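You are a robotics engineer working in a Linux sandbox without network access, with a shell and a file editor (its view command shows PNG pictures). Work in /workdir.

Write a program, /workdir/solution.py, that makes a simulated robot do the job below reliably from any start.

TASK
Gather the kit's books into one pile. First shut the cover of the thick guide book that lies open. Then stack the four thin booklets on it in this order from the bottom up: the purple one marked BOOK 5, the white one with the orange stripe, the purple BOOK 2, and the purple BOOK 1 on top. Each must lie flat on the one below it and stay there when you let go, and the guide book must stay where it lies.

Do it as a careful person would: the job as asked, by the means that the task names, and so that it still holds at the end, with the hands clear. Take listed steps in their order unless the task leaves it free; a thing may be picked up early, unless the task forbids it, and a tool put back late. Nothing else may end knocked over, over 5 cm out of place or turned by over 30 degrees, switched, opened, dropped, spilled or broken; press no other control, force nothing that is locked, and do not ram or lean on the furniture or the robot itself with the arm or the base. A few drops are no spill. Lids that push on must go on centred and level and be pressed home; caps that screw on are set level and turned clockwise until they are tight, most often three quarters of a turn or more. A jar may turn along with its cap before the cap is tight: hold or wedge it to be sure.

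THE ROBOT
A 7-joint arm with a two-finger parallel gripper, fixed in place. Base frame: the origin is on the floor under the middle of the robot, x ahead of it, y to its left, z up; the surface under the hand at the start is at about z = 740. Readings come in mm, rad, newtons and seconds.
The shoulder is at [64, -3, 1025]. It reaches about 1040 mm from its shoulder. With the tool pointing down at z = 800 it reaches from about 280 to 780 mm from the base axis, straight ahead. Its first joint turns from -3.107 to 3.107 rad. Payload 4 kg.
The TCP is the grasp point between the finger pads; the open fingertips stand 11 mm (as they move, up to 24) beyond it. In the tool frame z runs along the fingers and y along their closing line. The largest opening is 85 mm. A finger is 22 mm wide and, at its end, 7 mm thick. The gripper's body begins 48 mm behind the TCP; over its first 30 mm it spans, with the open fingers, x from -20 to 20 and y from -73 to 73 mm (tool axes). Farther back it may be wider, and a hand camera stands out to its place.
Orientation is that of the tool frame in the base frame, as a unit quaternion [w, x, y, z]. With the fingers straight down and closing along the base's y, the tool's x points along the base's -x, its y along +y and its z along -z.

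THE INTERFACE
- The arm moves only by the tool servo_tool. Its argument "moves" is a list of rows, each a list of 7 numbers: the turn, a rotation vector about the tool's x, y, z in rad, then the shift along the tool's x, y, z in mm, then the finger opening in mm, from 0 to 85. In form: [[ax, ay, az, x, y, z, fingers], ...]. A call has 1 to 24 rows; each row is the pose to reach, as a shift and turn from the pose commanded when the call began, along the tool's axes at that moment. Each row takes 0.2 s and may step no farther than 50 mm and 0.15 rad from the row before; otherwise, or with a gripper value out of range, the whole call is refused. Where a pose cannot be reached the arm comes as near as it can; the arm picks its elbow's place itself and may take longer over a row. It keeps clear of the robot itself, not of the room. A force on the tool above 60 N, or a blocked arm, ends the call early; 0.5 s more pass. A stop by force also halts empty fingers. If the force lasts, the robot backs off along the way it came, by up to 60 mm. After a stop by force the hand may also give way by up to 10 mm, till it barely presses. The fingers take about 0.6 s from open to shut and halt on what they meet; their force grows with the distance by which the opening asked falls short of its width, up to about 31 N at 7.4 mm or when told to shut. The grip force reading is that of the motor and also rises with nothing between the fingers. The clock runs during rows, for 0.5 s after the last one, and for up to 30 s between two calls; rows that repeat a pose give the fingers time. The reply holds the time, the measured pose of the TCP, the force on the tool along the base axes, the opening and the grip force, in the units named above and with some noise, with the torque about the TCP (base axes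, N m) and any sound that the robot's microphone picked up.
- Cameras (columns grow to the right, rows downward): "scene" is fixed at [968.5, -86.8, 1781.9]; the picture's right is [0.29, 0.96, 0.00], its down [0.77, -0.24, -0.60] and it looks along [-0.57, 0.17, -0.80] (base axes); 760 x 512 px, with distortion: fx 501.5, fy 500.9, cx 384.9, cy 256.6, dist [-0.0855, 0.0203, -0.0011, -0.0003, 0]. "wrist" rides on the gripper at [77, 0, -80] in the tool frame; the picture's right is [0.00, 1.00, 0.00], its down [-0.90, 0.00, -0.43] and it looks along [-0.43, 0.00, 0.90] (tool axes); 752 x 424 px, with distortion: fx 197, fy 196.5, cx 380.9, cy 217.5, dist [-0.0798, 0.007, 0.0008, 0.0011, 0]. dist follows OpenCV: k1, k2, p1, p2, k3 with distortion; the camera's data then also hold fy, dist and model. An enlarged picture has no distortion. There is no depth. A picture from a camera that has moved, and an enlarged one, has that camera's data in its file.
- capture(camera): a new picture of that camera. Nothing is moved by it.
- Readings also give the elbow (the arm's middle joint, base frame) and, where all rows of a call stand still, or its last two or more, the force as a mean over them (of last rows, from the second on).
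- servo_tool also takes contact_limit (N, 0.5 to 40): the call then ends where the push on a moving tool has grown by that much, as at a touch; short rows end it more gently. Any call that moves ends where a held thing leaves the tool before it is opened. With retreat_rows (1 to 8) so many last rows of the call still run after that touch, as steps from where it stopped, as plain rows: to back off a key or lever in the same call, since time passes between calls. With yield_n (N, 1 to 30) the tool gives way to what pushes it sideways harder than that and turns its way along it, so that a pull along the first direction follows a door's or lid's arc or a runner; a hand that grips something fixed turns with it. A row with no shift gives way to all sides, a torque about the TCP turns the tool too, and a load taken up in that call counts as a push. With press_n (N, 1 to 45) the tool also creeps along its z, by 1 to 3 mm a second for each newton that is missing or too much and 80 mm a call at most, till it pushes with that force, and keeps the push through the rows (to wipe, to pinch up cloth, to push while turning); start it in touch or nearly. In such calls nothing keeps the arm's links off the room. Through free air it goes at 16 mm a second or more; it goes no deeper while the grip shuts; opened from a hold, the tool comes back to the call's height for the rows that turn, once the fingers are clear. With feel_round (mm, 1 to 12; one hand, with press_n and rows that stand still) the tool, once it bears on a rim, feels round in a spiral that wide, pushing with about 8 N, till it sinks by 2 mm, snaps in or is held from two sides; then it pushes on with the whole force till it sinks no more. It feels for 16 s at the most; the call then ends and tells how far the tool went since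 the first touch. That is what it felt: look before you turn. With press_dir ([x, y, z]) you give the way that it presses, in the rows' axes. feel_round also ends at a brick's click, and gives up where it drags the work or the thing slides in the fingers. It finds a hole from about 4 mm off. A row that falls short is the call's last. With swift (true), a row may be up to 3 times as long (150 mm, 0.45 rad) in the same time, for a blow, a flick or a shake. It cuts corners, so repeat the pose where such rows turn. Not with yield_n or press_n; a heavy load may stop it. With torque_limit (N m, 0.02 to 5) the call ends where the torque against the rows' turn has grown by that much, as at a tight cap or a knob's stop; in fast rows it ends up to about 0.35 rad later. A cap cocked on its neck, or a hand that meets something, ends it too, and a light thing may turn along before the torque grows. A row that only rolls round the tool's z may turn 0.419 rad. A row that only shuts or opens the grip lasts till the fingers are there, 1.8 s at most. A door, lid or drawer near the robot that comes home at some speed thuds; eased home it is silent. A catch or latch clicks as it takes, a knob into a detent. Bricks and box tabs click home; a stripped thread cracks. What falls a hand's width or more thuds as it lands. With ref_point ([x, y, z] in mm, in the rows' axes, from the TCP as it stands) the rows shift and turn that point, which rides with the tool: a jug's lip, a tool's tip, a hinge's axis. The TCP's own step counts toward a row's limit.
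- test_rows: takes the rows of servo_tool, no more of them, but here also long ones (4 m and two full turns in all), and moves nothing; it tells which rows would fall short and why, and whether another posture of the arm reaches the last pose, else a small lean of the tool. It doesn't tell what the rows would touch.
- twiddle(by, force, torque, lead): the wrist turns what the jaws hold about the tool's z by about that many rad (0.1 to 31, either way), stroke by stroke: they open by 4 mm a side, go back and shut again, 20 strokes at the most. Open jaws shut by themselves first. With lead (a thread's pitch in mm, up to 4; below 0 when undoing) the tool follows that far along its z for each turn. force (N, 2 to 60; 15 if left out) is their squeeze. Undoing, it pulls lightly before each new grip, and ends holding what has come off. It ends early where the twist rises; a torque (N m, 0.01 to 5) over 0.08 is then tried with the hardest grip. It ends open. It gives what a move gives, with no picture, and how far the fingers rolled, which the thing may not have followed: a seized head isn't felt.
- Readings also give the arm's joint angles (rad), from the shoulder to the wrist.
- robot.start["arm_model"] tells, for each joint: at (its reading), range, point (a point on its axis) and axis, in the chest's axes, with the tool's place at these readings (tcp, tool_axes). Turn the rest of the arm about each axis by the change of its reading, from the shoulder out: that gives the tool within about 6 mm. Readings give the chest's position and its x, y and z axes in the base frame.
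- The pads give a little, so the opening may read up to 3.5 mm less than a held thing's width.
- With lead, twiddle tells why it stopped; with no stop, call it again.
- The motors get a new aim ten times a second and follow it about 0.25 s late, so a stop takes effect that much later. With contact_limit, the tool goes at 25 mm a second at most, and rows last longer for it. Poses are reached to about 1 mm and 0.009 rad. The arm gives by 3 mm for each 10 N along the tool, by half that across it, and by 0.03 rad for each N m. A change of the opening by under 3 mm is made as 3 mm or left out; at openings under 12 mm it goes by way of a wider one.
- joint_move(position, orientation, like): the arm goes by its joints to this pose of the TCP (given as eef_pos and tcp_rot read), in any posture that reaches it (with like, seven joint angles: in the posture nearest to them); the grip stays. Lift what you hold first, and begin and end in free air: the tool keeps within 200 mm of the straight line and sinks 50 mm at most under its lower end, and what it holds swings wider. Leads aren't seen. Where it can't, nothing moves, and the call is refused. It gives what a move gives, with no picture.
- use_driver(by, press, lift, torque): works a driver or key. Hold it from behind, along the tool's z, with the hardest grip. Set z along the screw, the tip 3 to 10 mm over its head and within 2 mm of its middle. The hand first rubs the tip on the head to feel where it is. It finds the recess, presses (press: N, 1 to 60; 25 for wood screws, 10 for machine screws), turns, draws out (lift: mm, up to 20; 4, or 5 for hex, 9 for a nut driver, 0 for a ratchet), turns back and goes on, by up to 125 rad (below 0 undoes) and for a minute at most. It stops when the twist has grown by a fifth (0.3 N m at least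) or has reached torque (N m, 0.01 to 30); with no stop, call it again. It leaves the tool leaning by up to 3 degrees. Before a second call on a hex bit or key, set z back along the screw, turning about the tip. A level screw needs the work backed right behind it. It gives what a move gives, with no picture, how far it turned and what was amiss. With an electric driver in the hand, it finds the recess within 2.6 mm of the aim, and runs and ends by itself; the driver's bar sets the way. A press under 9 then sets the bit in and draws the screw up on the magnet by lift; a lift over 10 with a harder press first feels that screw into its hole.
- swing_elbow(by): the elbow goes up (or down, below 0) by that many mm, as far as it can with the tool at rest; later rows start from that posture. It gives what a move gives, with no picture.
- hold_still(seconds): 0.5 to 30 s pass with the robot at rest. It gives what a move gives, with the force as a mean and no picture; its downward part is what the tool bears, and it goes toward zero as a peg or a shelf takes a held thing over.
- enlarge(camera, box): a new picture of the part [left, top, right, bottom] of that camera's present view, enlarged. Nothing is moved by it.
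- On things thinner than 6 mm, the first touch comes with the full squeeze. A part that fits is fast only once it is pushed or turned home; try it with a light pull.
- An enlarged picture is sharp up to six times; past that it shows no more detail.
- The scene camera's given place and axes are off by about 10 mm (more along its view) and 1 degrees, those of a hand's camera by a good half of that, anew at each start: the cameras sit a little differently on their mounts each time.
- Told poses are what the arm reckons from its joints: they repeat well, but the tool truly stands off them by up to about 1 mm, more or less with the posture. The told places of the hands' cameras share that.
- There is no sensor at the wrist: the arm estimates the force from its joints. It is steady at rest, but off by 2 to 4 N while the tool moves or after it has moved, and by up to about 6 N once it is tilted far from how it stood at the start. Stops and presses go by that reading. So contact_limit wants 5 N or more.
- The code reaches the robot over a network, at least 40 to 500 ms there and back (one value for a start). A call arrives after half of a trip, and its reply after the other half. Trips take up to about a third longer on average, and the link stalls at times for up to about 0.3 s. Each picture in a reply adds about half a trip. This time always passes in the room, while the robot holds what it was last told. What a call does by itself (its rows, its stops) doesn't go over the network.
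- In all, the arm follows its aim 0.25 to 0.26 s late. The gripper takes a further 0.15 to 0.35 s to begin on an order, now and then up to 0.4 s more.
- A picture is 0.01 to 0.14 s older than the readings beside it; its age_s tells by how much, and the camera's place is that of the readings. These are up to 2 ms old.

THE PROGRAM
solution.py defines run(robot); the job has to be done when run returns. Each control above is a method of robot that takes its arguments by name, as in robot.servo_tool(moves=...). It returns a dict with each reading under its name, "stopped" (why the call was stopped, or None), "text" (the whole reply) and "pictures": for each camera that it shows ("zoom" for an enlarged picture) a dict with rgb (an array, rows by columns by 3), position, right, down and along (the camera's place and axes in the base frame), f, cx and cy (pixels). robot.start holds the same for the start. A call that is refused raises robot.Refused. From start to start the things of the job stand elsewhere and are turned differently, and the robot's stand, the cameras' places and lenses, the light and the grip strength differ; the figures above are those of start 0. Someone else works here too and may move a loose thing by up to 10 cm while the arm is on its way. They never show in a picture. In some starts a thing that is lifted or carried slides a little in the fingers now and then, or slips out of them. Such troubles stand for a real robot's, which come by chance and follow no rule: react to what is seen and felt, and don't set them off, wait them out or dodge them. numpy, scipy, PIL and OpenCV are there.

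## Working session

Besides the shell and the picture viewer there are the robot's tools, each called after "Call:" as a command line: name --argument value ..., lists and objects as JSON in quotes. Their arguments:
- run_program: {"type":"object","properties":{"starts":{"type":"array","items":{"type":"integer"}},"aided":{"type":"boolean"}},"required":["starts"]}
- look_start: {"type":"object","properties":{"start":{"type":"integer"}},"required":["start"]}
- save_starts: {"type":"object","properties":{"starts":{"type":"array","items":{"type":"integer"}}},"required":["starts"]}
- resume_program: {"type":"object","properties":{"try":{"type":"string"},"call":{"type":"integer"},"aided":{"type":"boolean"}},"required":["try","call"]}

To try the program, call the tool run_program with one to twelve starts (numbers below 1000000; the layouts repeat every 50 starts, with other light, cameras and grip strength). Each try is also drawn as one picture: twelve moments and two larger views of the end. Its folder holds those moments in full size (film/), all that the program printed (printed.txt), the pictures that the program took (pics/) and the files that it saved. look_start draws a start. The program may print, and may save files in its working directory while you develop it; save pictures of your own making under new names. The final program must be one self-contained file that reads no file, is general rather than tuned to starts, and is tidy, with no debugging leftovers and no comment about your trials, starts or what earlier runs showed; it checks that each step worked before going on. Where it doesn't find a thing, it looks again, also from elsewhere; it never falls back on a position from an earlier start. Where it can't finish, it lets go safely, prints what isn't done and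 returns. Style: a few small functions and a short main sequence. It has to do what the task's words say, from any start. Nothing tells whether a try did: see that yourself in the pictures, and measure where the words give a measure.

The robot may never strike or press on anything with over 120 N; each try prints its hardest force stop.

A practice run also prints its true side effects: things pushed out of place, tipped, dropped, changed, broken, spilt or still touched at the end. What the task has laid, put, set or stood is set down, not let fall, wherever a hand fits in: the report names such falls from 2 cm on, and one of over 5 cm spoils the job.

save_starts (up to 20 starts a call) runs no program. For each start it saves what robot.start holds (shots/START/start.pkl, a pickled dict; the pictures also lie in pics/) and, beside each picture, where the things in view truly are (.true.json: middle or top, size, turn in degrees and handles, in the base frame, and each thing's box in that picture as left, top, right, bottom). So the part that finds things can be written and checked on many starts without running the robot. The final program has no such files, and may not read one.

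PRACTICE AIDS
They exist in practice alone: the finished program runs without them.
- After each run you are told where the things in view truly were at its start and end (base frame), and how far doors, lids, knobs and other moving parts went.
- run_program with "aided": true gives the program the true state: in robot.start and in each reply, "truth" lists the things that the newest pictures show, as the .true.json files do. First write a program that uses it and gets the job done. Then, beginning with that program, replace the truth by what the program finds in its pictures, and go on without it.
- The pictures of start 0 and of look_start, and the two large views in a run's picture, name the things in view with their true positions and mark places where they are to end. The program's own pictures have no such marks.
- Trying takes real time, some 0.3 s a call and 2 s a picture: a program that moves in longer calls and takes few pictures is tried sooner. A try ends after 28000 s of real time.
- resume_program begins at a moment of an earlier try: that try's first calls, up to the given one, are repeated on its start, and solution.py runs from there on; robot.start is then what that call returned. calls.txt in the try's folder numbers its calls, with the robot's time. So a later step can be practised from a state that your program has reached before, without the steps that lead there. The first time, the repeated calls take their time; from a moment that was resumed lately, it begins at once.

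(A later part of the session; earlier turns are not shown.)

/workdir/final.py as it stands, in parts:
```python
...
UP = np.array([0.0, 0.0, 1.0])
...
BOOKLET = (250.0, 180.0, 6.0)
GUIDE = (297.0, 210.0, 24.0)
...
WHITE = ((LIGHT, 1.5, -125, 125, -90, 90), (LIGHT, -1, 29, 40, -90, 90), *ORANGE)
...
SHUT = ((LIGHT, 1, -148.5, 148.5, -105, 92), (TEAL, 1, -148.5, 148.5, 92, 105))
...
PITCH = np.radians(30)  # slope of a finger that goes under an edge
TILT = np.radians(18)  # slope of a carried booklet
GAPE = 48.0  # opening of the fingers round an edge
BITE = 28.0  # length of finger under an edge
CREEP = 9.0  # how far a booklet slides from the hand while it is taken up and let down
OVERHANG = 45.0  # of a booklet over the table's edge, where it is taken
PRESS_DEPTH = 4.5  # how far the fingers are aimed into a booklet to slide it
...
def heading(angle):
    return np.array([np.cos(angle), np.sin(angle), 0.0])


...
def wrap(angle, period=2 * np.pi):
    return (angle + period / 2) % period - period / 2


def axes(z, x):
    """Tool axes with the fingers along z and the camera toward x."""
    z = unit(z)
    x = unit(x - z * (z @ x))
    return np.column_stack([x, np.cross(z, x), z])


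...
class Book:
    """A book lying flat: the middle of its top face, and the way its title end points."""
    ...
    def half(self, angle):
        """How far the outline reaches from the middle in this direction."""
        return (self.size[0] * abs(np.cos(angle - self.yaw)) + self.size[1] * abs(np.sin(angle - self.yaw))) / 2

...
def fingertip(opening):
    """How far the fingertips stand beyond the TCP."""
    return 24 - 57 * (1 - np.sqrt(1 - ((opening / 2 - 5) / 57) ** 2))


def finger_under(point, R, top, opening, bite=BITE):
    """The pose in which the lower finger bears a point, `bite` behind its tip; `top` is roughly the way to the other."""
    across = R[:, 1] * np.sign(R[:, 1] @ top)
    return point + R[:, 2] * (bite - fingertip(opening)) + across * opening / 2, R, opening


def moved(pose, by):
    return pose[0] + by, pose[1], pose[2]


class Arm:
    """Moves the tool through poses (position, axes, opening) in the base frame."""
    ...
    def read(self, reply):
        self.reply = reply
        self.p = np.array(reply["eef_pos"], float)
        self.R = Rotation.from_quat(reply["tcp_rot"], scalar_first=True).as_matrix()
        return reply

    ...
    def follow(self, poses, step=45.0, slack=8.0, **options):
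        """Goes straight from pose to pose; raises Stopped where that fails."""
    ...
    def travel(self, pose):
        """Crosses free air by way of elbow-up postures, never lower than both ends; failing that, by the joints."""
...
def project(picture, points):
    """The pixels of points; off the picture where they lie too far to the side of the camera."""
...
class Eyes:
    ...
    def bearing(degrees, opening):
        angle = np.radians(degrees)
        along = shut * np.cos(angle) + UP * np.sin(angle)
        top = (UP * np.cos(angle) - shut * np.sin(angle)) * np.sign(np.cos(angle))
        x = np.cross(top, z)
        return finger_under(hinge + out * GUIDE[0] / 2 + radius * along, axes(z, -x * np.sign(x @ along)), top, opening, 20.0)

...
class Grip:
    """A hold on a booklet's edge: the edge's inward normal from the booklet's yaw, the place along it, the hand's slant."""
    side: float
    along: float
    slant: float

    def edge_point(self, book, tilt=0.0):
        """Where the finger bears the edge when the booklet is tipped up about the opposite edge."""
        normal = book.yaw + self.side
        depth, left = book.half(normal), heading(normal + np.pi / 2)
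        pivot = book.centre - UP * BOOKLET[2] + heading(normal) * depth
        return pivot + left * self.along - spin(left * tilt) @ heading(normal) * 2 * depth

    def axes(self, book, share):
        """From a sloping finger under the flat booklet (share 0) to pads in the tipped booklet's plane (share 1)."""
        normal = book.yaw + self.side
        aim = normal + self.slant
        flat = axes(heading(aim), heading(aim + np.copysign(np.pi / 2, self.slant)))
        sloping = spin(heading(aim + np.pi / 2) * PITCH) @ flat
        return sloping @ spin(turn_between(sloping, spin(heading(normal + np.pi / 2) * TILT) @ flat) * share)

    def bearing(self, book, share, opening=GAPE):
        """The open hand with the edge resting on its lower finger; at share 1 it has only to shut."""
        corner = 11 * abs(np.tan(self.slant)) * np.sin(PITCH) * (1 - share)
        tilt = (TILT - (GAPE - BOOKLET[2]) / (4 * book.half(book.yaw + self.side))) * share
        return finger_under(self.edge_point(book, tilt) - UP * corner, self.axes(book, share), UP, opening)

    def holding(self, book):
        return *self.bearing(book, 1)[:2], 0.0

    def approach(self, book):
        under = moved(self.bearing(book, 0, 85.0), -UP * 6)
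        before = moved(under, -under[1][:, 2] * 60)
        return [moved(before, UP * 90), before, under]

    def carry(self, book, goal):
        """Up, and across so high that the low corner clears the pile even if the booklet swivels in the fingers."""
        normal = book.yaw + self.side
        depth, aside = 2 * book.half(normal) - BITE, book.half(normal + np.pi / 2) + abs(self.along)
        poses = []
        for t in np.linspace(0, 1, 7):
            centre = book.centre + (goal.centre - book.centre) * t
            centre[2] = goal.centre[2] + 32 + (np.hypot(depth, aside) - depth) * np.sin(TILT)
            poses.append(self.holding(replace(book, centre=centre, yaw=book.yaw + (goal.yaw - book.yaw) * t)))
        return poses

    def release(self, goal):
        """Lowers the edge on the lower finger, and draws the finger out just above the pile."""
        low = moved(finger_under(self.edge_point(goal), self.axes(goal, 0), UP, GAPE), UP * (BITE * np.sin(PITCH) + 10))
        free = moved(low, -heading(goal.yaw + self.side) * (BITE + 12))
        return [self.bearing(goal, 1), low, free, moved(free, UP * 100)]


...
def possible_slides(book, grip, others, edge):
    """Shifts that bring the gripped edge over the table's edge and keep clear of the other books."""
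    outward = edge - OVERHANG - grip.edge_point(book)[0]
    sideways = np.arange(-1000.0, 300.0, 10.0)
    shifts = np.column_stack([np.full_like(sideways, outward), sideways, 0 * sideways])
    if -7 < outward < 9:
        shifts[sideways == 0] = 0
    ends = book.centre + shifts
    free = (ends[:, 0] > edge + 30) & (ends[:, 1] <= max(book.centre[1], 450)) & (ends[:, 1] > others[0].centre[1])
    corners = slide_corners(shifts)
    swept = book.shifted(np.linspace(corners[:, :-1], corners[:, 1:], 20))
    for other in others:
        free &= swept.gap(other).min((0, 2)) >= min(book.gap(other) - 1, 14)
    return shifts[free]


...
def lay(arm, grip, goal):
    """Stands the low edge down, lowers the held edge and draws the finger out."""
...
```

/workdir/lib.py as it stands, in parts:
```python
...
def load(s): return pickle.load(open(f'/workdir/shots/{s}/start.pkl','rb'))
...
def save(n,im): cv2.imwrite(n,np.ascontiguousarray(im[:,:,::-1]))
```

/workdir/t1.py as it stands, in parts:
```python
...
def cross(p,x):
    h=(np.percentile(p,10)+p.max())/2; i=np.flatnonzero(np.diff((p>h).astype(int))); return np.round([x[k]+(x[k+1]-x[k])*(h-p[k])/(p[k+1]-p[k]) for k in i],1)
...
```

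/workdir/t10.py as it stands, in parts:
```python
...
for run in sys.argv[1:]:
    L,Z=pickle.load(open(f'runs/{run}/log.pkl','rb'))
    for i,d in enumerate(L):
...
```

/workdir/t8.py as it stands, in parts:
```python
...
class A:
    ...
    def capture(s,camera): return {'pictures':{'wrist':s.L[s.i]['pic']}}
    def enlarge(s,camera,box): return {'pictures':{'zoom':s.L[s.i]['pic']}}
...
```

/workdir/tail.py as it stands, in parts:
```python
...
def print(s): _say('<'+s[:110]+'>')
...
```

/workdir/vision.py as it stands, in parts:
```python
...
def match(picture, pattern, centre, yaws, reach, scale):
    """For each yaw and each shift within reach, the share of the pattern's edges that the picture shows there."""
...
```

View /workdir/runs/050_start102/film.png

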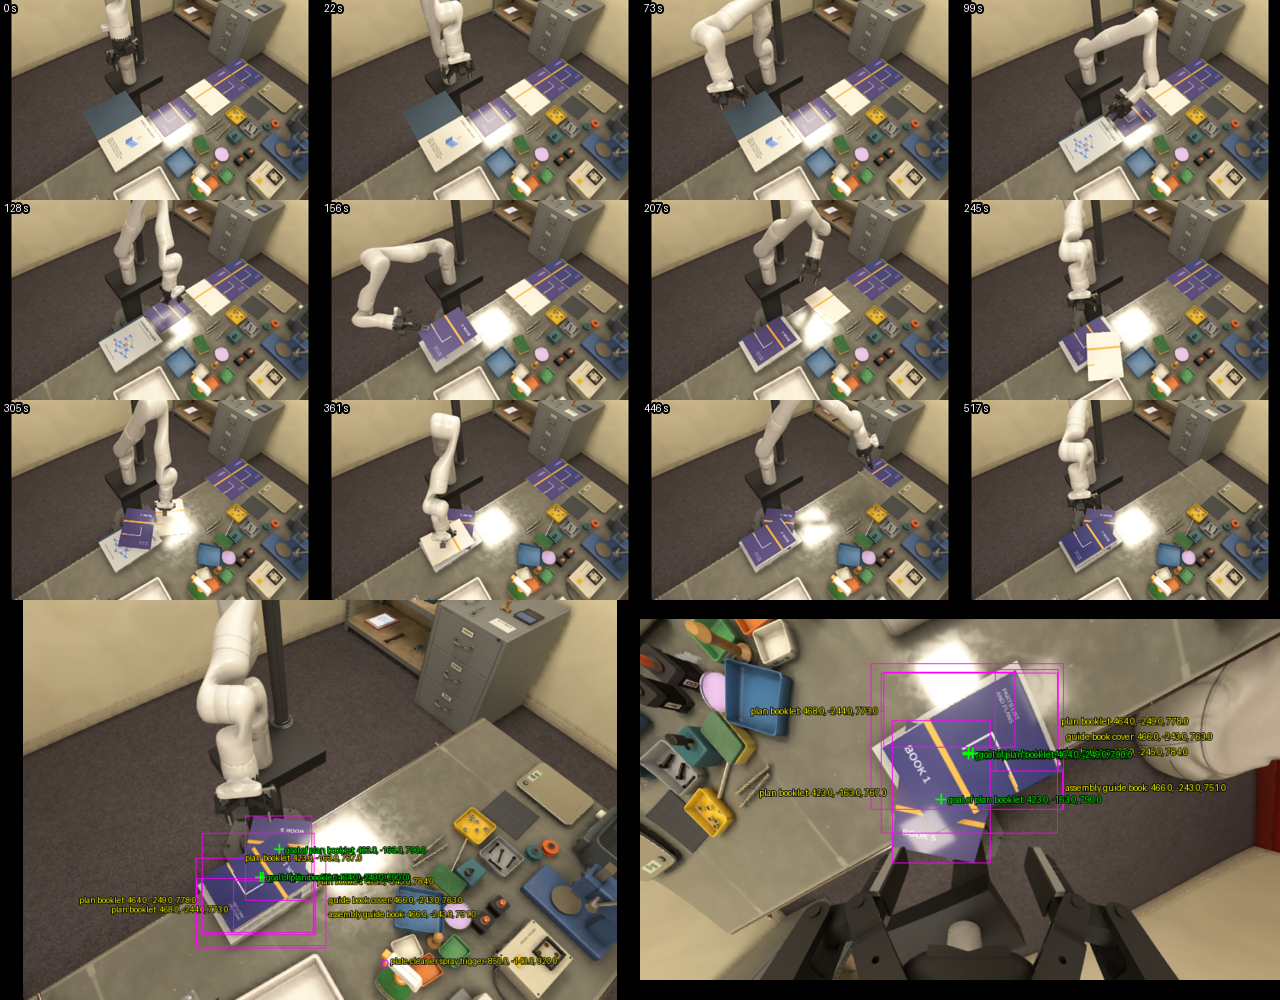

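```bash
cd /workdir; grep -n -E ' 2(1[5-9]|2[0-9])\.[0-9] s' runs/050_start102/calls.txt; cat > solution.py <<'E'
def run(robot):
    r=robot.capture(camera='scene')
    print(robot.start['eef_pos'],robot.start['width'])
E
python - <<'E'
import pickle,glob,numpy as np
from collections import Counter
C=Counter()
for f in sorted(glob.glob('runs/*/joints.pkl')):
    J=pickle.load(open(f,'rb'))
    for a,j in zip(J,J[1:]):
        if j[0].startswith('lift_over<') and len(j)>7:
            C[round(j[7],1)]+=1
            if abs(j[7]-a[7])>0.35: print(f,j[1],a[7],j[7])
print(sorted(C.items()))
E
```

```text
79:79 215.4 s servo_tool
80:80 218.3 s servo_tool
81:81 219.6 s servo_tool
82:82 224.6 s servo_tool
83:83 226.7 s servo_tool
84:84 229.2 s servo_tool
runs/030_start29/joints.pkl 215.0 5.9 5.5
runs/030_start33/joints.pkl 169.3 5.9 5.5
runs/030_start33/joints.pkl 229.3 5.9 5.5
runs/030_start33/joints.pkl 297.0 5.9 5.5
runs/030_start33/joints.pkl 385.4 5.5 5.9
runs/030_start34/joints.pkl 300.5 6.1 5.6
runs/031_start0/joints.pkl 223.9 5.5 6.0
runs/031_start1/joints.pkl 224.8 6.0 5.5
runs/031_start1/joints.pkl 305.8 5.5 6.0
runs/031_start17/joints.pkl 164.1 6.1 5.5
runs/031_start17/joints.pkl 227.8 6.1 5.5
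runs/031_start17/joints.pkl 299.4 6.1 5.5
runs/031_start2/joints.pkl 238.7 6.1 5.5
runs/031_start2/joints.pkl 383.7 6.1 5.5
runs/031_start29/joints.pkl 243.9 5.9 5.5
runs/031_start29/joints.pkl 383.2 5.9 5.5
runs/031_start3/joints.pkl 183.3 6.0 5.6
runs/031_start3/joints.pkl 251.0 5.6 6.0
runs/031_start3/joints.pkl 441.1 6.0 5.6
runs/031_start5/joints.pkl 329.5 6.0 5.6
runs/031_start5/joints.pkl 435.0 6.0 5.6
runs/034_start35/joints.pkl 168.1 6.0 5.5
runs/034_start36/joints.pkl 438.2 5.6 6.1
runs/034_start38/joints.pkl 372.0 5.5 6.0
runs/034_start39/joints.pkl 180.5 5.6 6.0
runs/035_start12/joints.pkl 378.5 6.0 5.6
runs/035_start12/joints.pkl 455.8 5.6 6.0
runs/035_start12/joints.pkl 592.8 6.0 5.6
runs/035_start22/joints.pkl 159.5 6.1 5.4
runs/036_start6/joints.pkl 164.6 6.1 5.7
runs/036_start6/joints.pkl 243.1 6.1 5.7
runs/036_start6/joints.pkl 311.6 6.1 5.7
runs/037_start12/joints.pkl 167.5 6.0 5.6
runs/038_start6/joints.pkl 164.8 6.1 5.7
runs/039_start12/joints.pkl 256.6 6.0 5.6
runs/039_start12/joints.pkl 320.7 5.6 6.0
runs/039_start12/joints.pkl 409.0 5.6 6.0
runs/039_start12/joints.pkl 545.8 5.6 6.0
runs/040_start6/joints.pkl 159.6 5.7 6.1
runs/040_start6/joints.pkl 299.9 6.1 5.7
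runs/040_start6/joints.pkl 574.7 6.1 5.7
runs/041_start22/joints.pkl 140.7 6.1 5.4
runs/041_start22/joints.pkl 208.1 5.4 6.1
runs/041_start22/joints.pkl 346.7 6.1 5.4
runs/041_start22/joints.pkl 442.5 5.4 6.1
runs/042_start6/joints.pkl 142.3 6.1 5.7
runs/042_start6/joints.pkl 215.9 6.1 5.7
runs/042_start6/joints.pkl 571.6 6.1 5.7
runs/042_start6/joints.pkl 646.5 5.7 6.1
runs/043_start54/joints.pkl 204.2 5.5 6.1
runs/043_start54/joints.pkl 264.3 5.5 6.1
runs/043_start58/joints.pkl 389.1 5.6 6.0
runs/043_start62/joints.pkl 149.9 6.0 5.5
runs/043_start62/joints.pkl 210.9 5.5 6.0
runs/043_start64/joints.pkl 236.8 5.9 5.5
runs/043_start64/joints.pkl 408.7 5.5 5.9
runs/043_start69/joints.pkl 143.5 6.0 5.6
runs/043_start69/joints.pkl 212.7 6.0 5.6
runs/043_start79/joints.pkl 149.9 5.9 5.5
runs/043_start79/joints.pkl 216.5 5.9 5.5
runs/043_start79/joints.pkl 281.4 5.9 5.5
runs/043_start79/joints.pkl 355.2 5.9 5.5
runs/044_start109/joints.pkl 288.2 5.7 6.1
runs/044_start109/joints.pkl 357.1 5.7 6.1
runs/044_start114/joints.pkl 201.5 5.6 6.0
runs/044_start131/joints.pkl 171.8 5.5 6.1
runs/044_start131/joints.pkl 234.8 5.5 6.1
runs/044_start159/joints.pkl 394.6 5.5 6.0
runs/044_start164/joints.pkl 142.3 6.0 5.6
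runs/044_start164/joints.pkl 334.4 5.6 6.0
runs/050_start102/joints.pkl 155.7 6.0 5.5
runs/050_start102/joints.pkl 224.6 6.0 7.2
runs/050_start102/joints.pkl 417.0 6.0 5.5
runs/050_start107/joints.pkl 164.1 6.0 5.6
runs/050_start107/joints.pkl 274.6 5.6 6.0
runs/050_start107/joints.pkl 342.4 6.0 5.6
runs/050_start129/joints.pkl 161.0 6.0 5.5
runs/050_start129/joints.pkl 255.3 6.0 5.5
runs/050_start130/joints.pkl 176.9 6.0 5.5
runs/050_start130/joints.pkl 246.7 6.0 5.5
runs/050_start130/joints.pkl 322.0 5.5 6.0
runs/050_start134/joints.pkl 167.1 5.9 5.5
runs/050_start134/joints.pkl 234.4 5.9 5.5
runs/050_start159/joints.pkl 156.3 6.0 5.5
runs/050_start209/joints.pkl 167.6 6.1 5.7
runs/050_start209/joints.pkl 388.1 5.7 6.1
[(0.0, 20), (5.4, 3), (5.5, 45), (5.6, 46), (5.7, 17), (5.8, 7), (5.9, 34), (6.0, 54), (6.1, 46), (6.5, 1), (6.8, 5), (7.2, 1)]
```

Call:
resume_program --try "050_start102" --call 82

```text
start 102: the program ran to its end; ended at 225 s after 1 calls; force stops 0; side effects: booklet is still touched; picture: runs/051_start102/film.png
truly, at the start (base frame, mm): guide book cover middle [256.0, -237.0, 772.0], turned to 175.0 degrees (shut 0.0, open 175.0); plan booklet middle [468.0, 61.0, 743.0], turned 179.0 degrees; assembly guide book middle [466.0, -242.0, 751.0], turned -1.0 degrees; plan booklet middle [490.0, 340.0, 743.0], turned -90.0 degrees; plan booklet middle [490.0, 530.0, 743.0], turned -90.0 degrees; plan booklet middle [490.0, 720.0, 743.0], turned -90.0 degrees
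truly, at the end (base frame, mm): guide book cover middle [466.0, -243.0, 763.0], turned to -0.0 degrees (shut 0.0, open 175.0); plan booklet middle [460.0, -241.0, 767.0], turned -180.0 degrees; assembly guide book middle [466.0, -243.0, 751.0], turned -1.0 degrees; plan booklet middle [565.0, -221.0, 821.0], turned -127.0 degrees; plan booklet middle [490.0, 530.0, 743.0], turned -90.0 degrees; plan booklet middle [490.0, 720.0, 743.0], turned -90.0 degrees; finished parts tray middle [720.0, -90.0, 754.0], turned -90.0 degrees; sponge middle [715.0, 65.0, 756.0]; plate cleaner spray trigger middle [850.0, -140.0, 920.0], turned to -0.0 degrees (shut 0.0, open 20.0); long screw tray middle [825.0, -40.0, 750.0], turned -86.0 degrees; plate cleaner spray middle [880.0, -135.0, 852.0], turned 10.0 degrees; felt glue dauber middle [845.0, 40.0, 774.0], turned -90.0 degrees; short steel rod middle [687.0, 211.0, 745.0], turned 162.0 degrees; short steel rod middle [666.0, 225.0, 745.0], turned -55.0 degrees; bed glue tin middle [825.0, 120.0, 747.0], turned -90.0 degrees
truly, parts that move: guide book cover turns from 0 (shut) to 175 (open) degrees: 175 at the start, -0 to 175 on the way, -0 at the end; plate cleaner spray trigger turns from 0 (shut) to 20 (open) degrees: -0 at the start, -0 to -0 on the way, -0 at the end
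[481.1, -129.3, 887.4] 7.2
```

```bash
cd /workdir; python - <<'E'
import pickle,numpy as np
L,_=pickle.load(open('runs/050_start102/log.pkl','rb'))
for e in L:
    if 'found' in e: f=e['found']; print('%.1f'%e['t'],f['name'],repr(f['centre']),f['yaw'])
E
cat final.py > solution.py; cat >> solution.py <<'E'


def run(robot):
    from PIL import Image
    arm=Arm(robot); arm.opening=0.
    pile=Book('guide',GUIDE,SHUT,np.array([PX,PY, 770.0]),PYAW)
    book=Book('white',BOOKLET,WHITE,np.array([BX,BY,746.0]),BYAW)
    side=wrap(-book.yaw) - wrap(-book.yaw, np.pi / 2)
    yaw=book.yaw+wrap(pile.yaw - book.yaw, np.pi / 2)-np.pi/2
    grip=Grip(side,56/3,np.radians(-20)); goal=replace(book,centre=pile.centre+UP*6-heading(yaw+side)*CREEP,yaw=yaw)
    print(grip.holding(book)[0],arm.p)
    ims=[]
    def shot():
        r=robot.capture(camera='scene'); p=r['pictures']['scene']
        print(arm.reply['time'],arm.reply['width'],np.round(arm.p),[(t['centre'],t.get('yaw')) for t in r.get('truth',[]) if t['name']=='plan booklet' and t['centre'][1]<400 and t['centre'][2]!=767])
        c=project(p,np.array([500,-30,790.])).astype(int)
        ims.append(robot.enlarge(camera='scene',box=[int(c[0]-120),int(c[1]-87),int(c[0]+120),int(c[1]+87)])['pictures']['zoom']['rgb'])
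    way=grip.carry(book,goal)
    K=KK
    if K==0: shot()
    arm.follow(way[:K+1],step=30.); shot()
    for w in way[K+1:]:
        arm.follow([w],step=30.); shot()
    ims=[cv2.resize(i,(400,290)) for i in ims]
    ims+=[0*ims[0]]*(8-len(ims))
    Image.fromarray(np.vstack([np.hstack(ims[:4]),np.hstack(ims[4:])])).save('carry_steps.png')
E
```

```text
78.2 guide array([ 463.5       , -241.02749993,  762.        ]) 1.5533430342749535
111.0 guide array([ 463.5       , -242.52749993,  762.        ]) 1.5533430342749535
115.3 BOOK 5 array([466.5       ,  60.97250007, 746.        ]) 1.5533430342749535
130.3 BOOK 5 array([428.44946155,  49.47250007, 746.        ]) 1.5882496193148397
177.7 BOOK 5 array([ 459.00137074, -240.87042828,  770.        ]) 1.5707963267948966
183.9 white booklet array([488.5       , 339.47250007, 746.        ]) -3.141592653589793
198.6 white booklet array([461.875     , 181.47250007, 746.        ]) -3.12413936106985
245.2 white booklet array([ 577.15707166, -222.02887068,  776.        ]) 2.635447170511437
261.4 white booklet array([ 575.65707166, -113.52887068,  776.        ]) 2.65290046303138
277.0 white booklet array([584.15707166,  -3.52887068, 746.        ]) 2.5132741228718327
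290.8 white booklet array([604.15707166,  29.97112932, 746.        ]) 2.3038346126325138
309.7 white booklet array([464.15707166,  46.47112932, 746.        ]) 2.609267231731521
354.4 white booklet array([ 457.15707166, -255.02887068,  776.        ]) 1.483529864195181
366.6 white booklet array([ 465.65707166, -243.52887068,  776.        ]) 1.5358897417550104
374.5 BOOK 2 array([488.5       , 528.97250007, 746.        ]) -3.141592653589793
390.7 BOOK 2 array([461.875     , 180.47250007, 746.        ]) -3.141592653589793
438.4 BOOK 2 array([ 460.15707166, -248.52887068,  782.        ]) 1.5533430342749535
448.0 BOOK 1 array([489.5       , 719.57803636, 746.        ]) -3.141592653589793
466.8 BOOK 1 array([458.875     , 183.07803636, 746.        ]) -3.141592653589793
514.3 BOOK 1 array([ 460.15707166, -243.52887068,  788.        ]) 1.5446163880149815
```

```bash
cd /workdir; sed -i 's/PX,PY/463.5,-242.5275/; s/PYAW/1.55334303/; s/BX,BY/461.875,181.4725/; s/BYAW/-3.12413936/; s/K=KK/K=0/' solution.py; cp solution.py h102.py
```

```text
(no output)
```

Call:
resume_program --try "050_start102" --call 81 --aided true

```text
start 102: the program ran to its end; ended at 234 s after 23 calls; force stops 0; side effects: booklet tipped; booklet on the floor; booklet is still touched; picture: runs/052_start102/film.png
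truly, at the start (base frame, mm): guide book cover middle [256.0, -237.0, 772.0], turned to 175.0 degrees (shut 0.0, open 175.0); plan booklet middle [468.0, 61.0, 743.0], turned 179.0 degrees; assembly guide book middle [466.0, -242.0, 751.0], turned -1.0 degrees; plan booklet middle [490.0, 340.0, 743.0], turned -90.0 degrees; plan booklet middle [490.0, 530.0, 743.0], turned -90.0 degrees; plan booklet middle [490.0, 720.0, 743.0], turned -90.0 degrees
truly, at the end (base frame, mm): guide book cover middle [466.0, -242.0, 763.0], turned to -0.0 degrees (shut 0.0, open 175.0); assembly guide book middle [466.0, -242.0, 751.0], turned -1.0 degrees; plan booklet middle [468.0, -261.0, 826.0], turned -180.0 degrees; plan booklet middle [490.0, 530.0, 743.0], turned -90.0 degrees; plan booklet middle [490.0, 720.0, 743.0], turned -90.0 degrees; finished parts tray middle [720.0, -90.0, 754.0], turned -90.0 degrees; sponge middle [715.0, 65.0, 756.0]; plate cleaner spray trigger middle [850.0, -140.0, 920.0], turned to -0.0 degrees (shut 0.0, open 20.0); long screw tray middle [825.0, -40.0, 750.0], turned -86.0 degrees; plate cleaner spray middle [880.0, -135.0, 852.0], turned 10.0 degrees; felt glue dauber middle [845.0, 40.0, 774.0], turned -90.0 degrees; short steel rod middle [687.0, 211.0, 745.0], turned 162.0 degrees; short steel rod middle [666.0, 225.0, 745.0], turned -55.0 degrees; bed glue tin middle [825.0, 120.0, 747.0], turned -90.0 degrees
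truly, parts that move: guide book cover turns from 0 (shut) to 175 (open) degrees: 175 at the start, -0 to 175 on the way, -0 at the end; plate cleaner spray trigger turns from 0 (shut) to 20 (open) degrees: -0 at the start, -0 to -0 on the way, -0 at the end
[357.10552689 195.82984704 817.7503719 ] [356.9 195.5 817.4]
219.6 6.0 [357. 196. 817.] [([484.0, 180.0, 779.0], -89.0)]
221.5 8.8 [357. 196. 888.] [([477.0, 185.0, 815.0], -88.0)]
223.3 6.0 [364. 154. 888.] [([490.0, 109.0, 840.0], -103.0)]
225.2 6.0 [380. 109. 887.] [([488.0, 31.0, 825.0], -119.0)]
227.2 6.5 [400.  59. 887.] [([483.0, -45.0, 825.0], -134.0)]
229.1 6.5 [426.   3. 888.] [([481.0, -118.0, 827.0], -149.0)]
230.9 6.5 [453. -58. 888.] [([384.0, -422.0, 763.0], 168.0), ([473.0, -190.0, 826.0], -164.0)]
232.7 6.5 [ 481. -130.  888.] [([210.0, -575.0, 3.0], 39.0), ([468.0, -262.0, 826.0], -180.0)]
```

View /workdir/runs/052_start102/carry_steps.png

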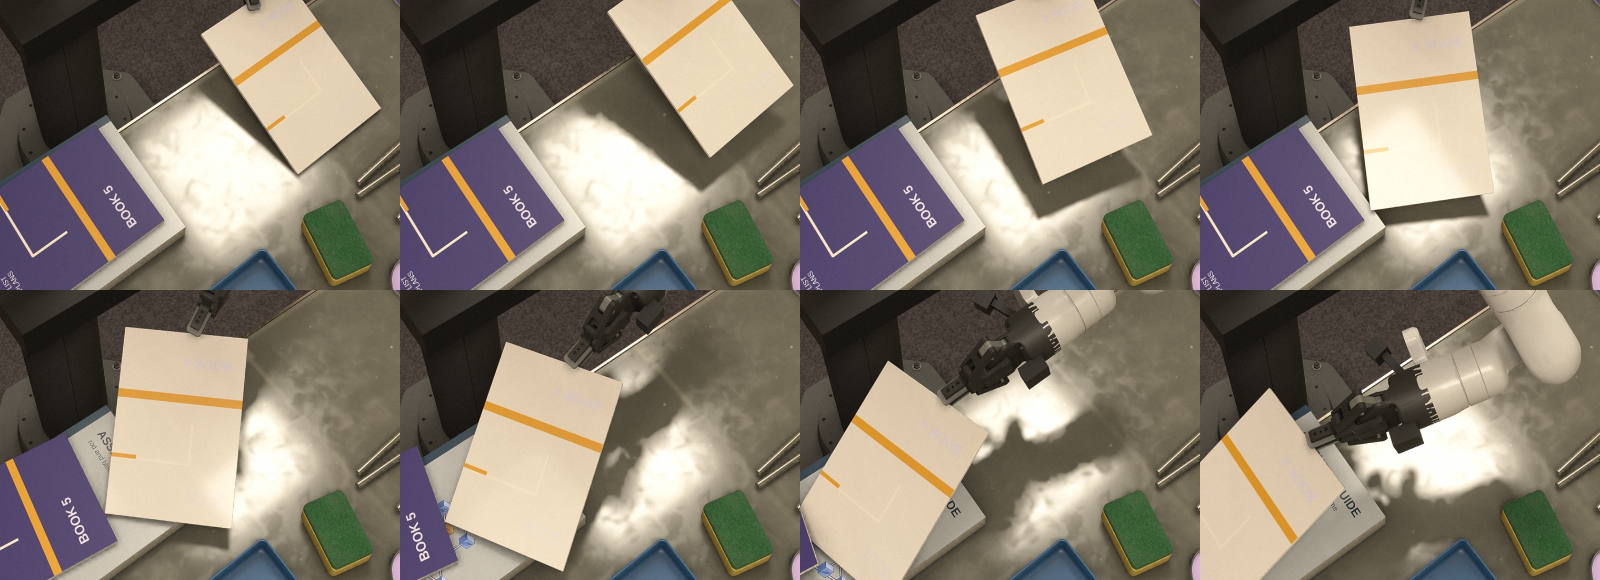

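```bash
cd /workdir; sed -n 74,82p runs/050_start102/calls.txt; cat > hbite.py <<'E'


def run(robot):
    arm=Arm(robot); arm.opening=85.
    pile=Book('guide',GUIDE,SHUT,np.array([463.5,-242.5275, 770.0]),1.55334303)
    book=Book('white',BOOKLET,WHITE,np.array([461.875,181.4725,746.0]),-3.12413936)
    side=wrap(-book.yaw) - wrap(-book.yaw, np.pi / 2)
    yaw=book.yaw+wrap(pile.yaw - book.yaw, np.pi / 2)-np.pi/2
    grip=Grip(side,ALONG,np.radians(SLANT)); goal=replace(book,centre=pile.centre+UP*6-heading(yaw+side)*CREEP,yaw=yaw)
    def shot(s):
        r=robot.capture(camera='scene')
        T=[t for t in r.get('truth',[]) if t['name']=='plan booklet' and t['centre'][1]<400 and t['centre'][2]!=767]
        c=np.array(T[0]['centre']); tip=arm.p+arm.R[:,2]*fingertip(arm.reply['width'])
        n=heading(np.radians(T[0]['yaw']+90)); d=c-tip; l=np.cross(UP,n)
        print(s,'%.1f'%arm.reply['time'],arm.reply['width'],arm.reply['grip_force'],np.round(arm.p),c,T[0]['yaw'],'bite %.1f'%(125-np.hypot(d@n,d[2])),'slope %.1f'%np.degrees(np.arctan2(-d[2],d@n)))
    hover, before, under = grip.approach(book)
    arm.follow([before])
    arm.follow([under], step=12.0); shot('under')
    P=[grip.bearing(book, t, np.interp(t, [0.3, 1], [85, GAPE])) for t in np.linspace(0, 1, 11)]
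    arm.follow(P[:2], step=12.0); shot('t.1')
    arm.follow(P[2:4], step=12.0); shot('t.3')
    arm.follow(P[4:8], step=12.0); shot('t.7')
    arm.follow(P[8:], step=12.0); shot('t1')
    arm.follow([grip.holding(book)] * 3); shot('shut')
    way=grip.carry(book,goal)
    arm.follow(way[:1],step=30.); shot('up')
    arm.follow([moved(way[0],UP*40)],step=30.); shot('up2')
    robot.hold_still(seconds=3); shot('wait')
E
cat final.py > solution.py; sed 's/ALONG/56\/3/; s/SLANT/-20/' hbite.py >> solution.py
```

```text
74 198.8 s capture
75 207.4 s servo_tool
76 211.9 s servo_tool
77 213.0 s servo_tool
78 213.1 s capture
79 215.4 s servo_tool
80 218.3 s servo_tool
81 219.6 s servo_tool
82 224.6 s servo_tool
```

Call:
resume_program --try "050_start102" --call 77 --aided true

```text
start 102: the program ran to its end; ended at 231 s after 19 calls; force stops 0; side effects: booklet is still touched; picture: runs/053_start102/film.png
truly, at the start (base frame, mm): guide book cover middle [256.0, -237.0, 772.0], turned to 175.0 degrees (shut 0.0, open 175.0); plan booklet middle [468.0, 61.0, 743.0], turned 179.0 degrees; assembly guide book middle [466.0, -242.0, 751.0], turned -1.0 degrees; plan booklet middle [490.0, 340.0, 743.0], turned -90.0 degrees; plan booklet middle [490.0, 530.0, 743.0], turned -90.0 degrees; plan booklet middle [490.0, 720.0, 743.0], turned -90.0 degrees
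truly, at the end (base frame, mm): guide book cover middle [466.0, -242.0, 763.0], turned to -0.0 degrees (shut 0.0, open 175.0); plan booklet middle [460.0, -241.0, 767.0], turned -180.0 degrees; assembly guide book middle [466.0, -242.0, 751.0], turned -1.0 degrees; plan booklet middle [488.0, 186.0, 879.0], turned -88.0 degrees; plan booklet middle [490.0, 530.0, 743.0], turned -90.0 degrees; plan booklet middle [490.0, 720.0, 743.0], turned -90.0 degrees; short steel rod middle [666.0, 225.0, 745.0], turned -55.0 degrees; short steel rod middle [687.0, 211.0, 745.0], turned 162.0 degrees; large steel nut middle [691.0, 348.0, 747.0], turned -76.0 degrees; sponge middle [715.0, 65.0, 756.0]; large steel nut middle [683.0, 387.0, 747.0], turned -36.0 degrees; short steel rod middle [735.0, 234.0, 745.0], turned -5.0 degrees; large steel nut middle [677.0, 405.0, 747.0], turned -52.0 degrees; yellow nut tray middle [705.0, 375.0, 751.0], turned -90.0 degrees; large steel nut middle [699.0, 400.0, 747.0], turned -43.0 degrees; large steel nut middle [718.0, 374.0, 747.0], turned -72.0 degrees
truly, parts that move: guide book cover turns from 0 (shut) to 175 (open) degrees: 175 at the start, -0 to 175 on the way, -0 at the end; plate cleaner spray trigger turns from 0 (shut) to 20 (open) degrees: -0 at the start, -0 to -0 on the way, -0 at the end
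under 215.5 85.2 0.0 [371. 186. 760.] [463. 183. 743.] -89.0 bite 40.2 slope 8.1
t.1 217.0 85.2 0.4 [371. 187. 773.] [464. 183. 745.] -90.0 bite 37.1 slope 15.5
t.3 218.4 85.2 0.6 [371. 188. 786.] [466. 183. 750.] -89.0 bite 32.5 slope 20.1
t.7 220.2 64.0 0.5 [360. 193. 805.] [472. 182. 761.] -90.0 bite 21.1 slope 21.5
t1 221.7 48.0 0.7 [357. 196. 818.] [476. 182. 770.] -90.0 bite 16.6 slope 22.6
shut 223.8 6.0 31.9 [357. 196. 818.] [483. 181. 779.] -89.0 bite 16.2 slope 17.0
up 225.5 8.8 2.3 [358. 195. 888.] [475. 185. 815.] -87.0 bite 9.2 slope 34.4
up2 226.8 6.0 31.6 [357. 197. 928.] [488. 186. 880.] -88.0 bite 7.9 slope 20.5
wait 226.8 6.0 31.6 [357. 197. 928.] [488. 186. 879.] -88.0 bite 7.5 slope 21.0
```

```bash
cd /workdir; python - <<'E'
s=open('hbite.py').read()
s=s.replace("""        print(s,""","""        if s in('under','t.1','t.3','t.7','t1'):
            tl=np.arcsin((c[2]-743)/125); e=c-125*(n*np.cos(tl)-UP*np.sin(tl))-UP*3; low=tip-arm.R[:,1]*np.sign(arm.R[2,1])*arm.reply['width']/2
            k=((low-e)@arm.R[:,0])/(l@arm.R[:,0]); e=e+k*l
            s+=' LB %.1f gap %.1f'%((low-e)@arm.R[:,2],(e-low)@arm.R[:,1]*np.sign(arm.R[2,1]))
        print(s,""")
open('hbite.py','w').write(s)
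E
sed 's/^BITE = 28.0/BITE = 38.0/' final.py > solution.py; sed 's/ALONG/56\/3/; s/SLANT/-20/' hbite.py >> solution.py
```

```text
(no output)
```

Call:
resume_program --try "050_start102" --call 77 --aided true

```text
start 102: the program ran to its end; ended at 231 s after 19 calls; force stops 0; side effects: booklet is still touched; picture: runs/054_start102/film.png
truly, at the start (base frame, mm): guide book cover middle [256.0, -237.0, 772.0], turned to 175.0 degrees (shut 0.0, open 175.0); plan booklet middle [468.0, 61.0, 743.0], turned 179.0 degrees; assembly guide book middle [466.0, -242.0, 751.0], turned -1.0 degrees; plan booklet middle [490.0, 340.0, 743.0], turned -90.0 degrees; plan booklet middle [490.0, 530.0, 743.0], turned -90.0 degrees; plan booklet middle [490.0, 720.0, 743.0], turned -90.0 degrees
truly, at the end (base frame, mm): guide book cover middle [466.0, -242.0, 763.0], turned to -0.0 degrees (shut 0.0, open 175.0); plan booklet middle [460.0, -241.0, 767.0], turned -180.0 degrees; assembly guide book middle [466.0, -242.0, 751.0], turned -1.0 degrees; plan booklet middle [475.0, 181.0, 889.0], turned -89.0 degrees; plan booklet middle [490.0, 530.0, 743.0], turned -90.0 degrees; plan booklet middle [490.0, 720.0, 743.0], turned -90.0 degrees; short steel rod middle [666.0, 225.0, 745.0], turned -55.0 degrees; short steel rod middle [687.0, 211.0, 745.0], turned 162.0 degrees; large steel nut middle [691.0, 348.0, 747.0], turned -76.0 degrees; sponge middle [715.0, 65.0, 756.0]; short steel rod middle [735.0, 234.0, 745.0], turned -5.0 degrees; large steel nut middle [683.0, 387.0, 747.0], turned -36.0 degrees; large steel nut middle [677.0, 405.0, 747.0], turned -52.0 degrees; yellow nut tray middle [705.0, 375.0, 751.0],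 turned -90.0 degrees; large steel nut middle [699.0, 400.0, 747.0], turned -43.0 degrees; large steel nut middle [718.0, 374.0, 747.0], turned -72.0 degrees
truly, parts that move: guide book cover turns from 0 (shut) to 175 (open) degrees: 175 at the start, -0 to 175 on the way, -0 at the end
under LB 41.4 gap 7.7 215.7 85.2 0.0 [380. 183. 754.] [463. 183. 743.] -89.0 bite 49.8 slope 5.0
t.1 LB 35.3 gap 0.8 217.1 85.2 0.4 [379. 184. 768.] [464. 183. 745.] -90.0 bite 46.2 slope 13.5
t.3 LB 34.6 gap -1.0 218.5 85.2 0.6 [380. 185. 782.] [465. 183. 750.] -89.0 bite 42.9 slope 19.9
t.7 LB 35.1 gap 0.5 220.3 64.0 0.5 [369. 190. 801.] [466. 182. 762.] -89.0 bite 37.0 slope 22.1
t1 LB 34.2 gap -0.1 221.9 48.0 0.8 [366. 192. 815.] [468. 183. 771.] -89.0 bite 33.0 slope 24.3
shut 223.5 5.5 31.2 [367. 192. 814.] [476. 182. 780.] -89.0 bite 33.5 slope 17.5
up 225.2 5.5 32.2 [366. 193. 886.] [474. 181. 849.] -90.0 bite 33.8 slope 18.9
up2 226.6 5.5 31.4 [366. 192. 924.] [475. 181. 889.] -89.0 bite 32.7 slope 18.0
wait 226.6 5.5 31.4 [366. 192. 924.] [475. 181. 889.] -89.0 bite 32.7 slope 18.0
```

```bash
cd /workdir; cat > mkbench.py <<'E'
import sys,pickle,re,numpy as np
run,name,along,slant,bite=sys.argv[1:6]
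L,_=pickle.load(open(f'runs/{run}/log.pkl','rb'))
F=[e for e in L if 'found' in e]
g=[e for e in F if e['found']['name']=='guide'][-1]['found']
e=[e for e in F if e['found']['name'].endswith(name) and e['found']['centre'][2]<750][-1]; b=e['found']
calls=[l.split() for l in open(f'runs/{run}/calls.txt') if re.match(r'\d+ ',l)]
call=[c[0] for c in calls if float(c[1])<=e['t']+0.05][-1]
k='5t21'.index(name)
src=open('final.py').read()
src=re.sub(r'^BITE = [0-9.]+','BITE = '+bite,src,flags=re.M)
src+=f'''

def run(robot):
    arm=Arm(robot); arm.opening=85.
    pile=Book('guide',GUIDE,SHUT,np.array([{g['centre'][0]},{g['centre'][1]}, {764.+6*k}]),{g['yaw']})
    book=Book('b',BOOKLET,WHITE,np.array({b['centre'].tolist()}),{b['yaw']})
    side=wrap(-book.yaw) - wrap(-book.yaw, np.pi / 2)
    yaw=book.yaw+wrap(pile.yaw - book.yaw, np.pi / 2)-np.pi/2*({slant}<0)
    grip=Grip(side,{along},np.radians({slant})); goal=replace(book,centre=pile.centre+UP*6-heading(yaw+side)*CREEP,yaw=yaw)
    H=book.half(book.yaw+side); at=[book.centre]; nn=[book.yaw+side]
    def shot(s):
        r=robot.capture(camera='scene')
        t=min([t for t in r.get('truth',[]) if t['name']=='plan booklet'],key=lambda t:np.linalg.norm(t['centre']-at[0]))
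        c=np.array(t['centre']); tip=arm.p+arm.R[:,2]*fingertip(arm.reply['width'])
        n=heading(nn[0]+wrap(np.radians(t['yaw'])-nn[0],np.pi/2)); d=c-tip; l=np.cross(UP,n); o=''
        if s in('under','t.3','t1'):
            tl=np.arcsin((c[2]-743)/H); e=c-H*(n*np.cos(tl)-UP*np.sin(tl))-UP*3; low=tip-arm.R[:,1]*np.sign(arm.R[2,1])*arm.reply['width']/2
            e=e+((low-e)@arm.R[:,0])/(l@arm.R[:,0])*l
            o=' LB %.1f gap %.1f'%((low-e)@arm.R[:,2],(e-low)@arm.R[:,1]*np.sign(arm.R[2,1]))
        elif s!='end': o='bite %.1f slope %.1f'%((H-np.hypot(d@n,d[2]))/np.cos(grip.slant),np.degrees(np.arctan2(-d[2],d@n)))
        print(s,arm.reply['width'],arm.reply['grip_force'],c,t['yaw'],o,'creep %.0f'%((c-at[0])@n))
    hover, before, under = grip.approach(book)
    arm.travel(hover); arm.follow([before])
    arm.follow([under], step=12.0); shot('under')
    P=[grip.bearing(book, t, np.interp(t, [0.3, 1], [85, GAPE])) for t in np.linspace(0, 1, 11)]
    arm.follow(P, step=12.0); shot('t1')
    arm.follow([grip.holding(book)] * 3); shot('shut')
    way=grip.carry(book,goal)
    arm.follow(way,step=30.); at[0]=goal.centre+UP*70; nn[0]=goal.yaw+side; shot('over')
    lay(arm,grip,goal); at[0]=goal.centre; shot('end')
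'''
open('solution.py','w').write(src); print(run,'call',call)
E
python mkbench.py 050_start214 2 0 48 28
```

```text
050_start214 call 104
```

Call:
resume_program --try "050_start214" --call 104 --aided true

```text
start 214: the program ran to its end; ended at 299 s after 17 calls; force stops 0; side effects: none; picture: runs/055_start214/film.png
truly, at the start (base frame, mm): guide book cover middle [500.0, -480.0, 772.0], turned to 175.0 degrees (shut 0.0, open 175.0); plan booklet middle [529.0, 1.0, 743.0], turned -178.0 degrees; assembly guide book middle [500.0, -270.0, 751.0], turned 90.0 degrees; plan booklet middle [490.0, 290.0, 743.0], turned -90.0 degrees; plan booklet middle [490.0, 480.0, 743.0], turned -90.0 degrees; plan booklet middle [490.0, 670.0, 743.0], turned -90.0 degrees
truly, at the end (base frame, mm): guide book cover middle [500.0, -270.0, 763.0], turned to -0.0 degrees (shut 0.0, open 175.0); plan booklet middle [501.0, -269.0, 767.0], turned 89.0 degrees; assembly guide book middle [500.0, -270.0, 751.0], turned 90.0 degrees; plan booklet middle [499.0, -272.0, 773.0], turned -90.0 degrees; plan booklet middle [494.0, -273.0, 778.0], turned -90.0 degrees; plan booklet middle [490.0, 670.0, 743.0], turned -90.0 degrees; finished parts tray middle [720.0, -140.0, 754.0], turned -90.0 degrees
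truly, parts that move: guide book cover turns from 0 (shut) to 175 (open) degrees: 175 at the start, -0 to 175 on the way, -0 at the end; plate cleaner spray trigger turns from 0 (shut) to 20 (open) degrees: -0 at the start, -0 to -0 on the way, -0 at the end; foot block jaw slides from 0 (shut) to 3 (open) mm: 3 at the start, 3 to 3 on the way, 3 at the end; parts scale tare button slides from 0 (shut) to 2 (open) mm: -0 at the start, -0 to -0 on the way, -0 at the end
under 84.7 0.0 [460. -57. 743.] -91.0  LB 32.7 gap 11.3 creep 1
t1 47.9 0.6 [466. -58. 771.] -90.0  LB 23.0 gap -0.5 creep 7
shut 5.6 41.0 [471. -57. 781.] -91.0 bite 23.3 slope 17.3 creep 12
over 5.6 41.5 [ 503. -271.  853.] -91.0 bite 24.3 slope 17.8 creep 12
end 48.3 0.1 [ 494. -273.  778.] -90.0  creep 3
```

```bash
cd /workdir; python mkbench.py 050_start214 2 0 48 40
```

```text
050_start214 call 104
```

Call:
resume_program --try "050_start214" --call 104 --aided true

```text
start 214: the program ran to its end; ended at 299 s after 17 calls; force stops 0; side effects: none; picture: runs/056_start214/film.png
truly, at the start (base frame, mm): guide book cover middle [500.0, -480.0, 772.0], turned to 175.0 degrees (shut 0.0, open 175.0); plan booklet middle [529.0, 1.0, 743.0], turned -178.0 degrees; assembly guide book middle [500.0, -270.0, 751.0], turned 90.0 degrees; plan booklet middle [490.0, 290.0, 743.0], turned -90.0 degrees; plan booklet middle [490.0, 480.0, 743.0], turned -90.0 degrees; plan booklet middle [490.0, 670.0, 743.0], turned -90.0 degrees
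truly, at the end (base frame, mm): guide book cover middle [500.0, -270.0, 763.0], turned to -0.0 degrees (shut 0.0, open 175.0); plan booklet middle [501.0, -269.0, 767.0], turned 89.0 degrees; assembly guide book middle [500.0, -270.0, 751.0], turned 90.0 degrees; plan booklet middle [498.0, -272.0, 773.0], turned -90.0 degrees; plan booklet middle [505.0, -269.0, 778.0], turned -90.0 degrees; plan booklet middle [490.0, 670.0, 743.0], turned -90.0 degrees; finished parts tray middle [720.0, -140.0, 754.0], turned -90.0 degrees
truly, parts that move: guide book cover turns from 0 (shut) to 175 (open) degrees: 175 at the start, -0 to 175 on the way, -0 at the end
under 84.7 0.0 [467. -55. 743.] -91.0  LB 35.3 gap 16.0 creep 8
t1 47.9 0.6 [472. -55. 770.] -91.0  LB 24.6 gap 0.8 creep 13
shut 5.9 41.0 [479. -55. 780.] -91.0 bite 24.7 slope 16.7 creep 20
over 5.6 41.5 [ 510. -267.  850.] -91.0 bite 25.4 slope 18.4 creep 19
end 48.3 0.1 [ 498. -272.  773.] -90.0  creep 7
```

```bash
cd /workdir; python - <<'E'
s=open('final.py').read()
def rep(a,b):
    global s
    assert s.count(a)==1,(a,s.count(a)); s=s.replace(a,b)
rep("BITE = 28.0  # length of finger under an edge\n","BITE = 40.0  # length of finger under an edge that it meets squarely\n")
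rep("OVERHANG = 45.0","OVERHANG = 47.0")
rep("if -7 < outward < 9:","if -5 < outward < 9:")
rep("def finger_under(point, R, top, opening, bite=BITE):","def finger_under(point, R, top, opening, bite):")
rep('''    slant: float

''','''    slant: float

    @property
    def bite(self):
        return BITE - 9 * abs(np.tan(self.slant))

''')
rep("self.axes(book, share), UP, opening)","self.axes(book, share), UP, opening, self.bite)")
rep('''        low = moved(finger_under(self.edge_point(goal), self.axes(goal, 0), UP, GAPE), UP * (BITE * np.sin(PITCH) + 10))
        free = moved(low, -heading(goal.yaw + self.side) * (BITE + 12))
''','''        edge = self.edge_point(goal) + UP * (self.bite * np.sin(PITCH) + 10)
        low = finger_under(edge, self.axes(goal, 0), UP, GAPE, self.bite)
        free = moved(low, -heading(goal.yaw + self.side) * (self.bite + 12))
''')
rep('''        """Up, and across so high that the low corner clears the pile even if the booklet swivels in the fingers."""
        normal = book.yaw + self.side
        depth, aside = 2 * book.half(normal) - BITE, book.half(normal + np.pi / 2) + abs(self.along)
        poses = []
        for t in np.linspace(0, 1, 7):
            centre = book.centre + (goal.centre - book.centre) * t
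            centre[2] = goal.centre[2] + 32 + (np.hypot(depth, aside) - depth) * np.sin(TILT)
''','''        """Up, and across so high that the booklet clears the pile even if it sags or swivels in the fingers."""
        poses = []
        for t in np.linspace(0, 1, 7):
            centre = book.centre + (goal.centre - book.centre) * t
            centre[2] = goal.centre[2] + 70
''')
open('final.py','w').write(s)
s=open('mkbench.py').read()
s=s.replace("src=re.sub(r'^BITE = [0-9.]+','BITE = '+bite,src,flags=re.M)","src=re.sub(r'^BITE = [0-9.]+','BITE = '+bite,src,flags=re.M)")
open('mkbench.py','w').write(s)
E
python mkbench.py 050_start107 1 0 -5 40
```

```text
050_start107 call 162
```

Call:
resume_program --try "050_start107" --call 162 --aided true

```text
start 107: the program ran to its end; ended at 424 s after 17 calls; force stops 0; side effects: none; picture: runs/057_start107/film.png
truly, at the start (base frame, mm): guide book cover middle [277.0, -320.0, 772.0], turned to 175.0 degrees (shut 0.0, open 175.0); plan booklet middle [494.0, 33.0, 743.0], turned -180.0 degrees; assembly guide book middle [482.0, -276.0, 751.0], turned 12.0 degrees; plan booklet middle [490.0, 290.0, 743.0], turned -90.0 degrees; plan booklet middle [490.0, 480.0, 743.0], turned -90.0 degrees; plan booklet middle [490.0, 670.0, 743.0], turned -90.0 degrees
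truly, at the end (base frame, mm): guide book cover middle [482.0, -278.0, 763.0], turned to -0.0 degrees (shut 0.0, open 175.0); plan booklet middle [474.0, -280.0, 767.0], turned -166.0 degrees; assembly guide book middle [482.0, -278.0, 751.0], turned 13.0 degrees; plan booklet middle [478.0, -275.0, 773.0], turned -167.0 degrees; plan booklet middle [480.0, -279.0, 778.0], turned -167.0 degrees; plan booklet middle [479.0, -275.0, 784.0], turned -167.0 degrees; finished parts tray middle [720.0, -140.0, 754.0], turned -90.0 degrees; sponge middle [715.0, 15.0, 756.0]; plate cleaner spray trigger middle [850.0, -190.0, 920.0], turned to -0.0 degrees (shut 0.0, open 20.0); short steel rod middle [666.0, 175.0, 745.0], turned -55.0 degrees; short steel rod middle [687.0, 161.0, 745.0], turned 162.0 degrees; long screw tray middle [825.0, -90.0, 750.0], turned -86.0 degrees; felt glue dauber middle [845.0, -10.0, 774.0], turned -90.0 degrees
truly, parts that move: guide book cover turns from 0 (shut) to 175 (open) degrees: 175 at the start, -0 to 175 on the way, -0 at the end; plate cleaner spray trigger turns from 0 (shut) to 20 (open) degrees: -0 at the start, -0 to -0 on the way, -0 at the end; foot block jaw slides from 0 (shut) to 3 (open) mm: 3 at the start, 3 to 3 on the way, 3 at the end; parts scale tare button slides from 0 (shut) to 2 (open) mm: -0 at the start, -0 to -0 on the way, -0 at the end
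under 85.2 0.1 [457. 249. 743.] -89.0  LB 42.3 gap 5.3 creep -0
t1 48.4 0.1 [465. 249. 770.] -89.0  LB 34.0 gap -1.4 creep 8
shut 5.6 21.9 [472. 249. 780.] -89.0 bite 35.4 slope 17.5 creep 15
over 5.6 21.6 [ 481. -286.  890.] -167.0 bite 34.8 slope 18.5 creep 16
end 48.4 0.1 [ 479. -275.  784.] -167.0  creep 4
```

```bash
cd /workdir; python mkbench.py 050_start107 1 0 -35 40
```

```text
050_start107 call 162
```

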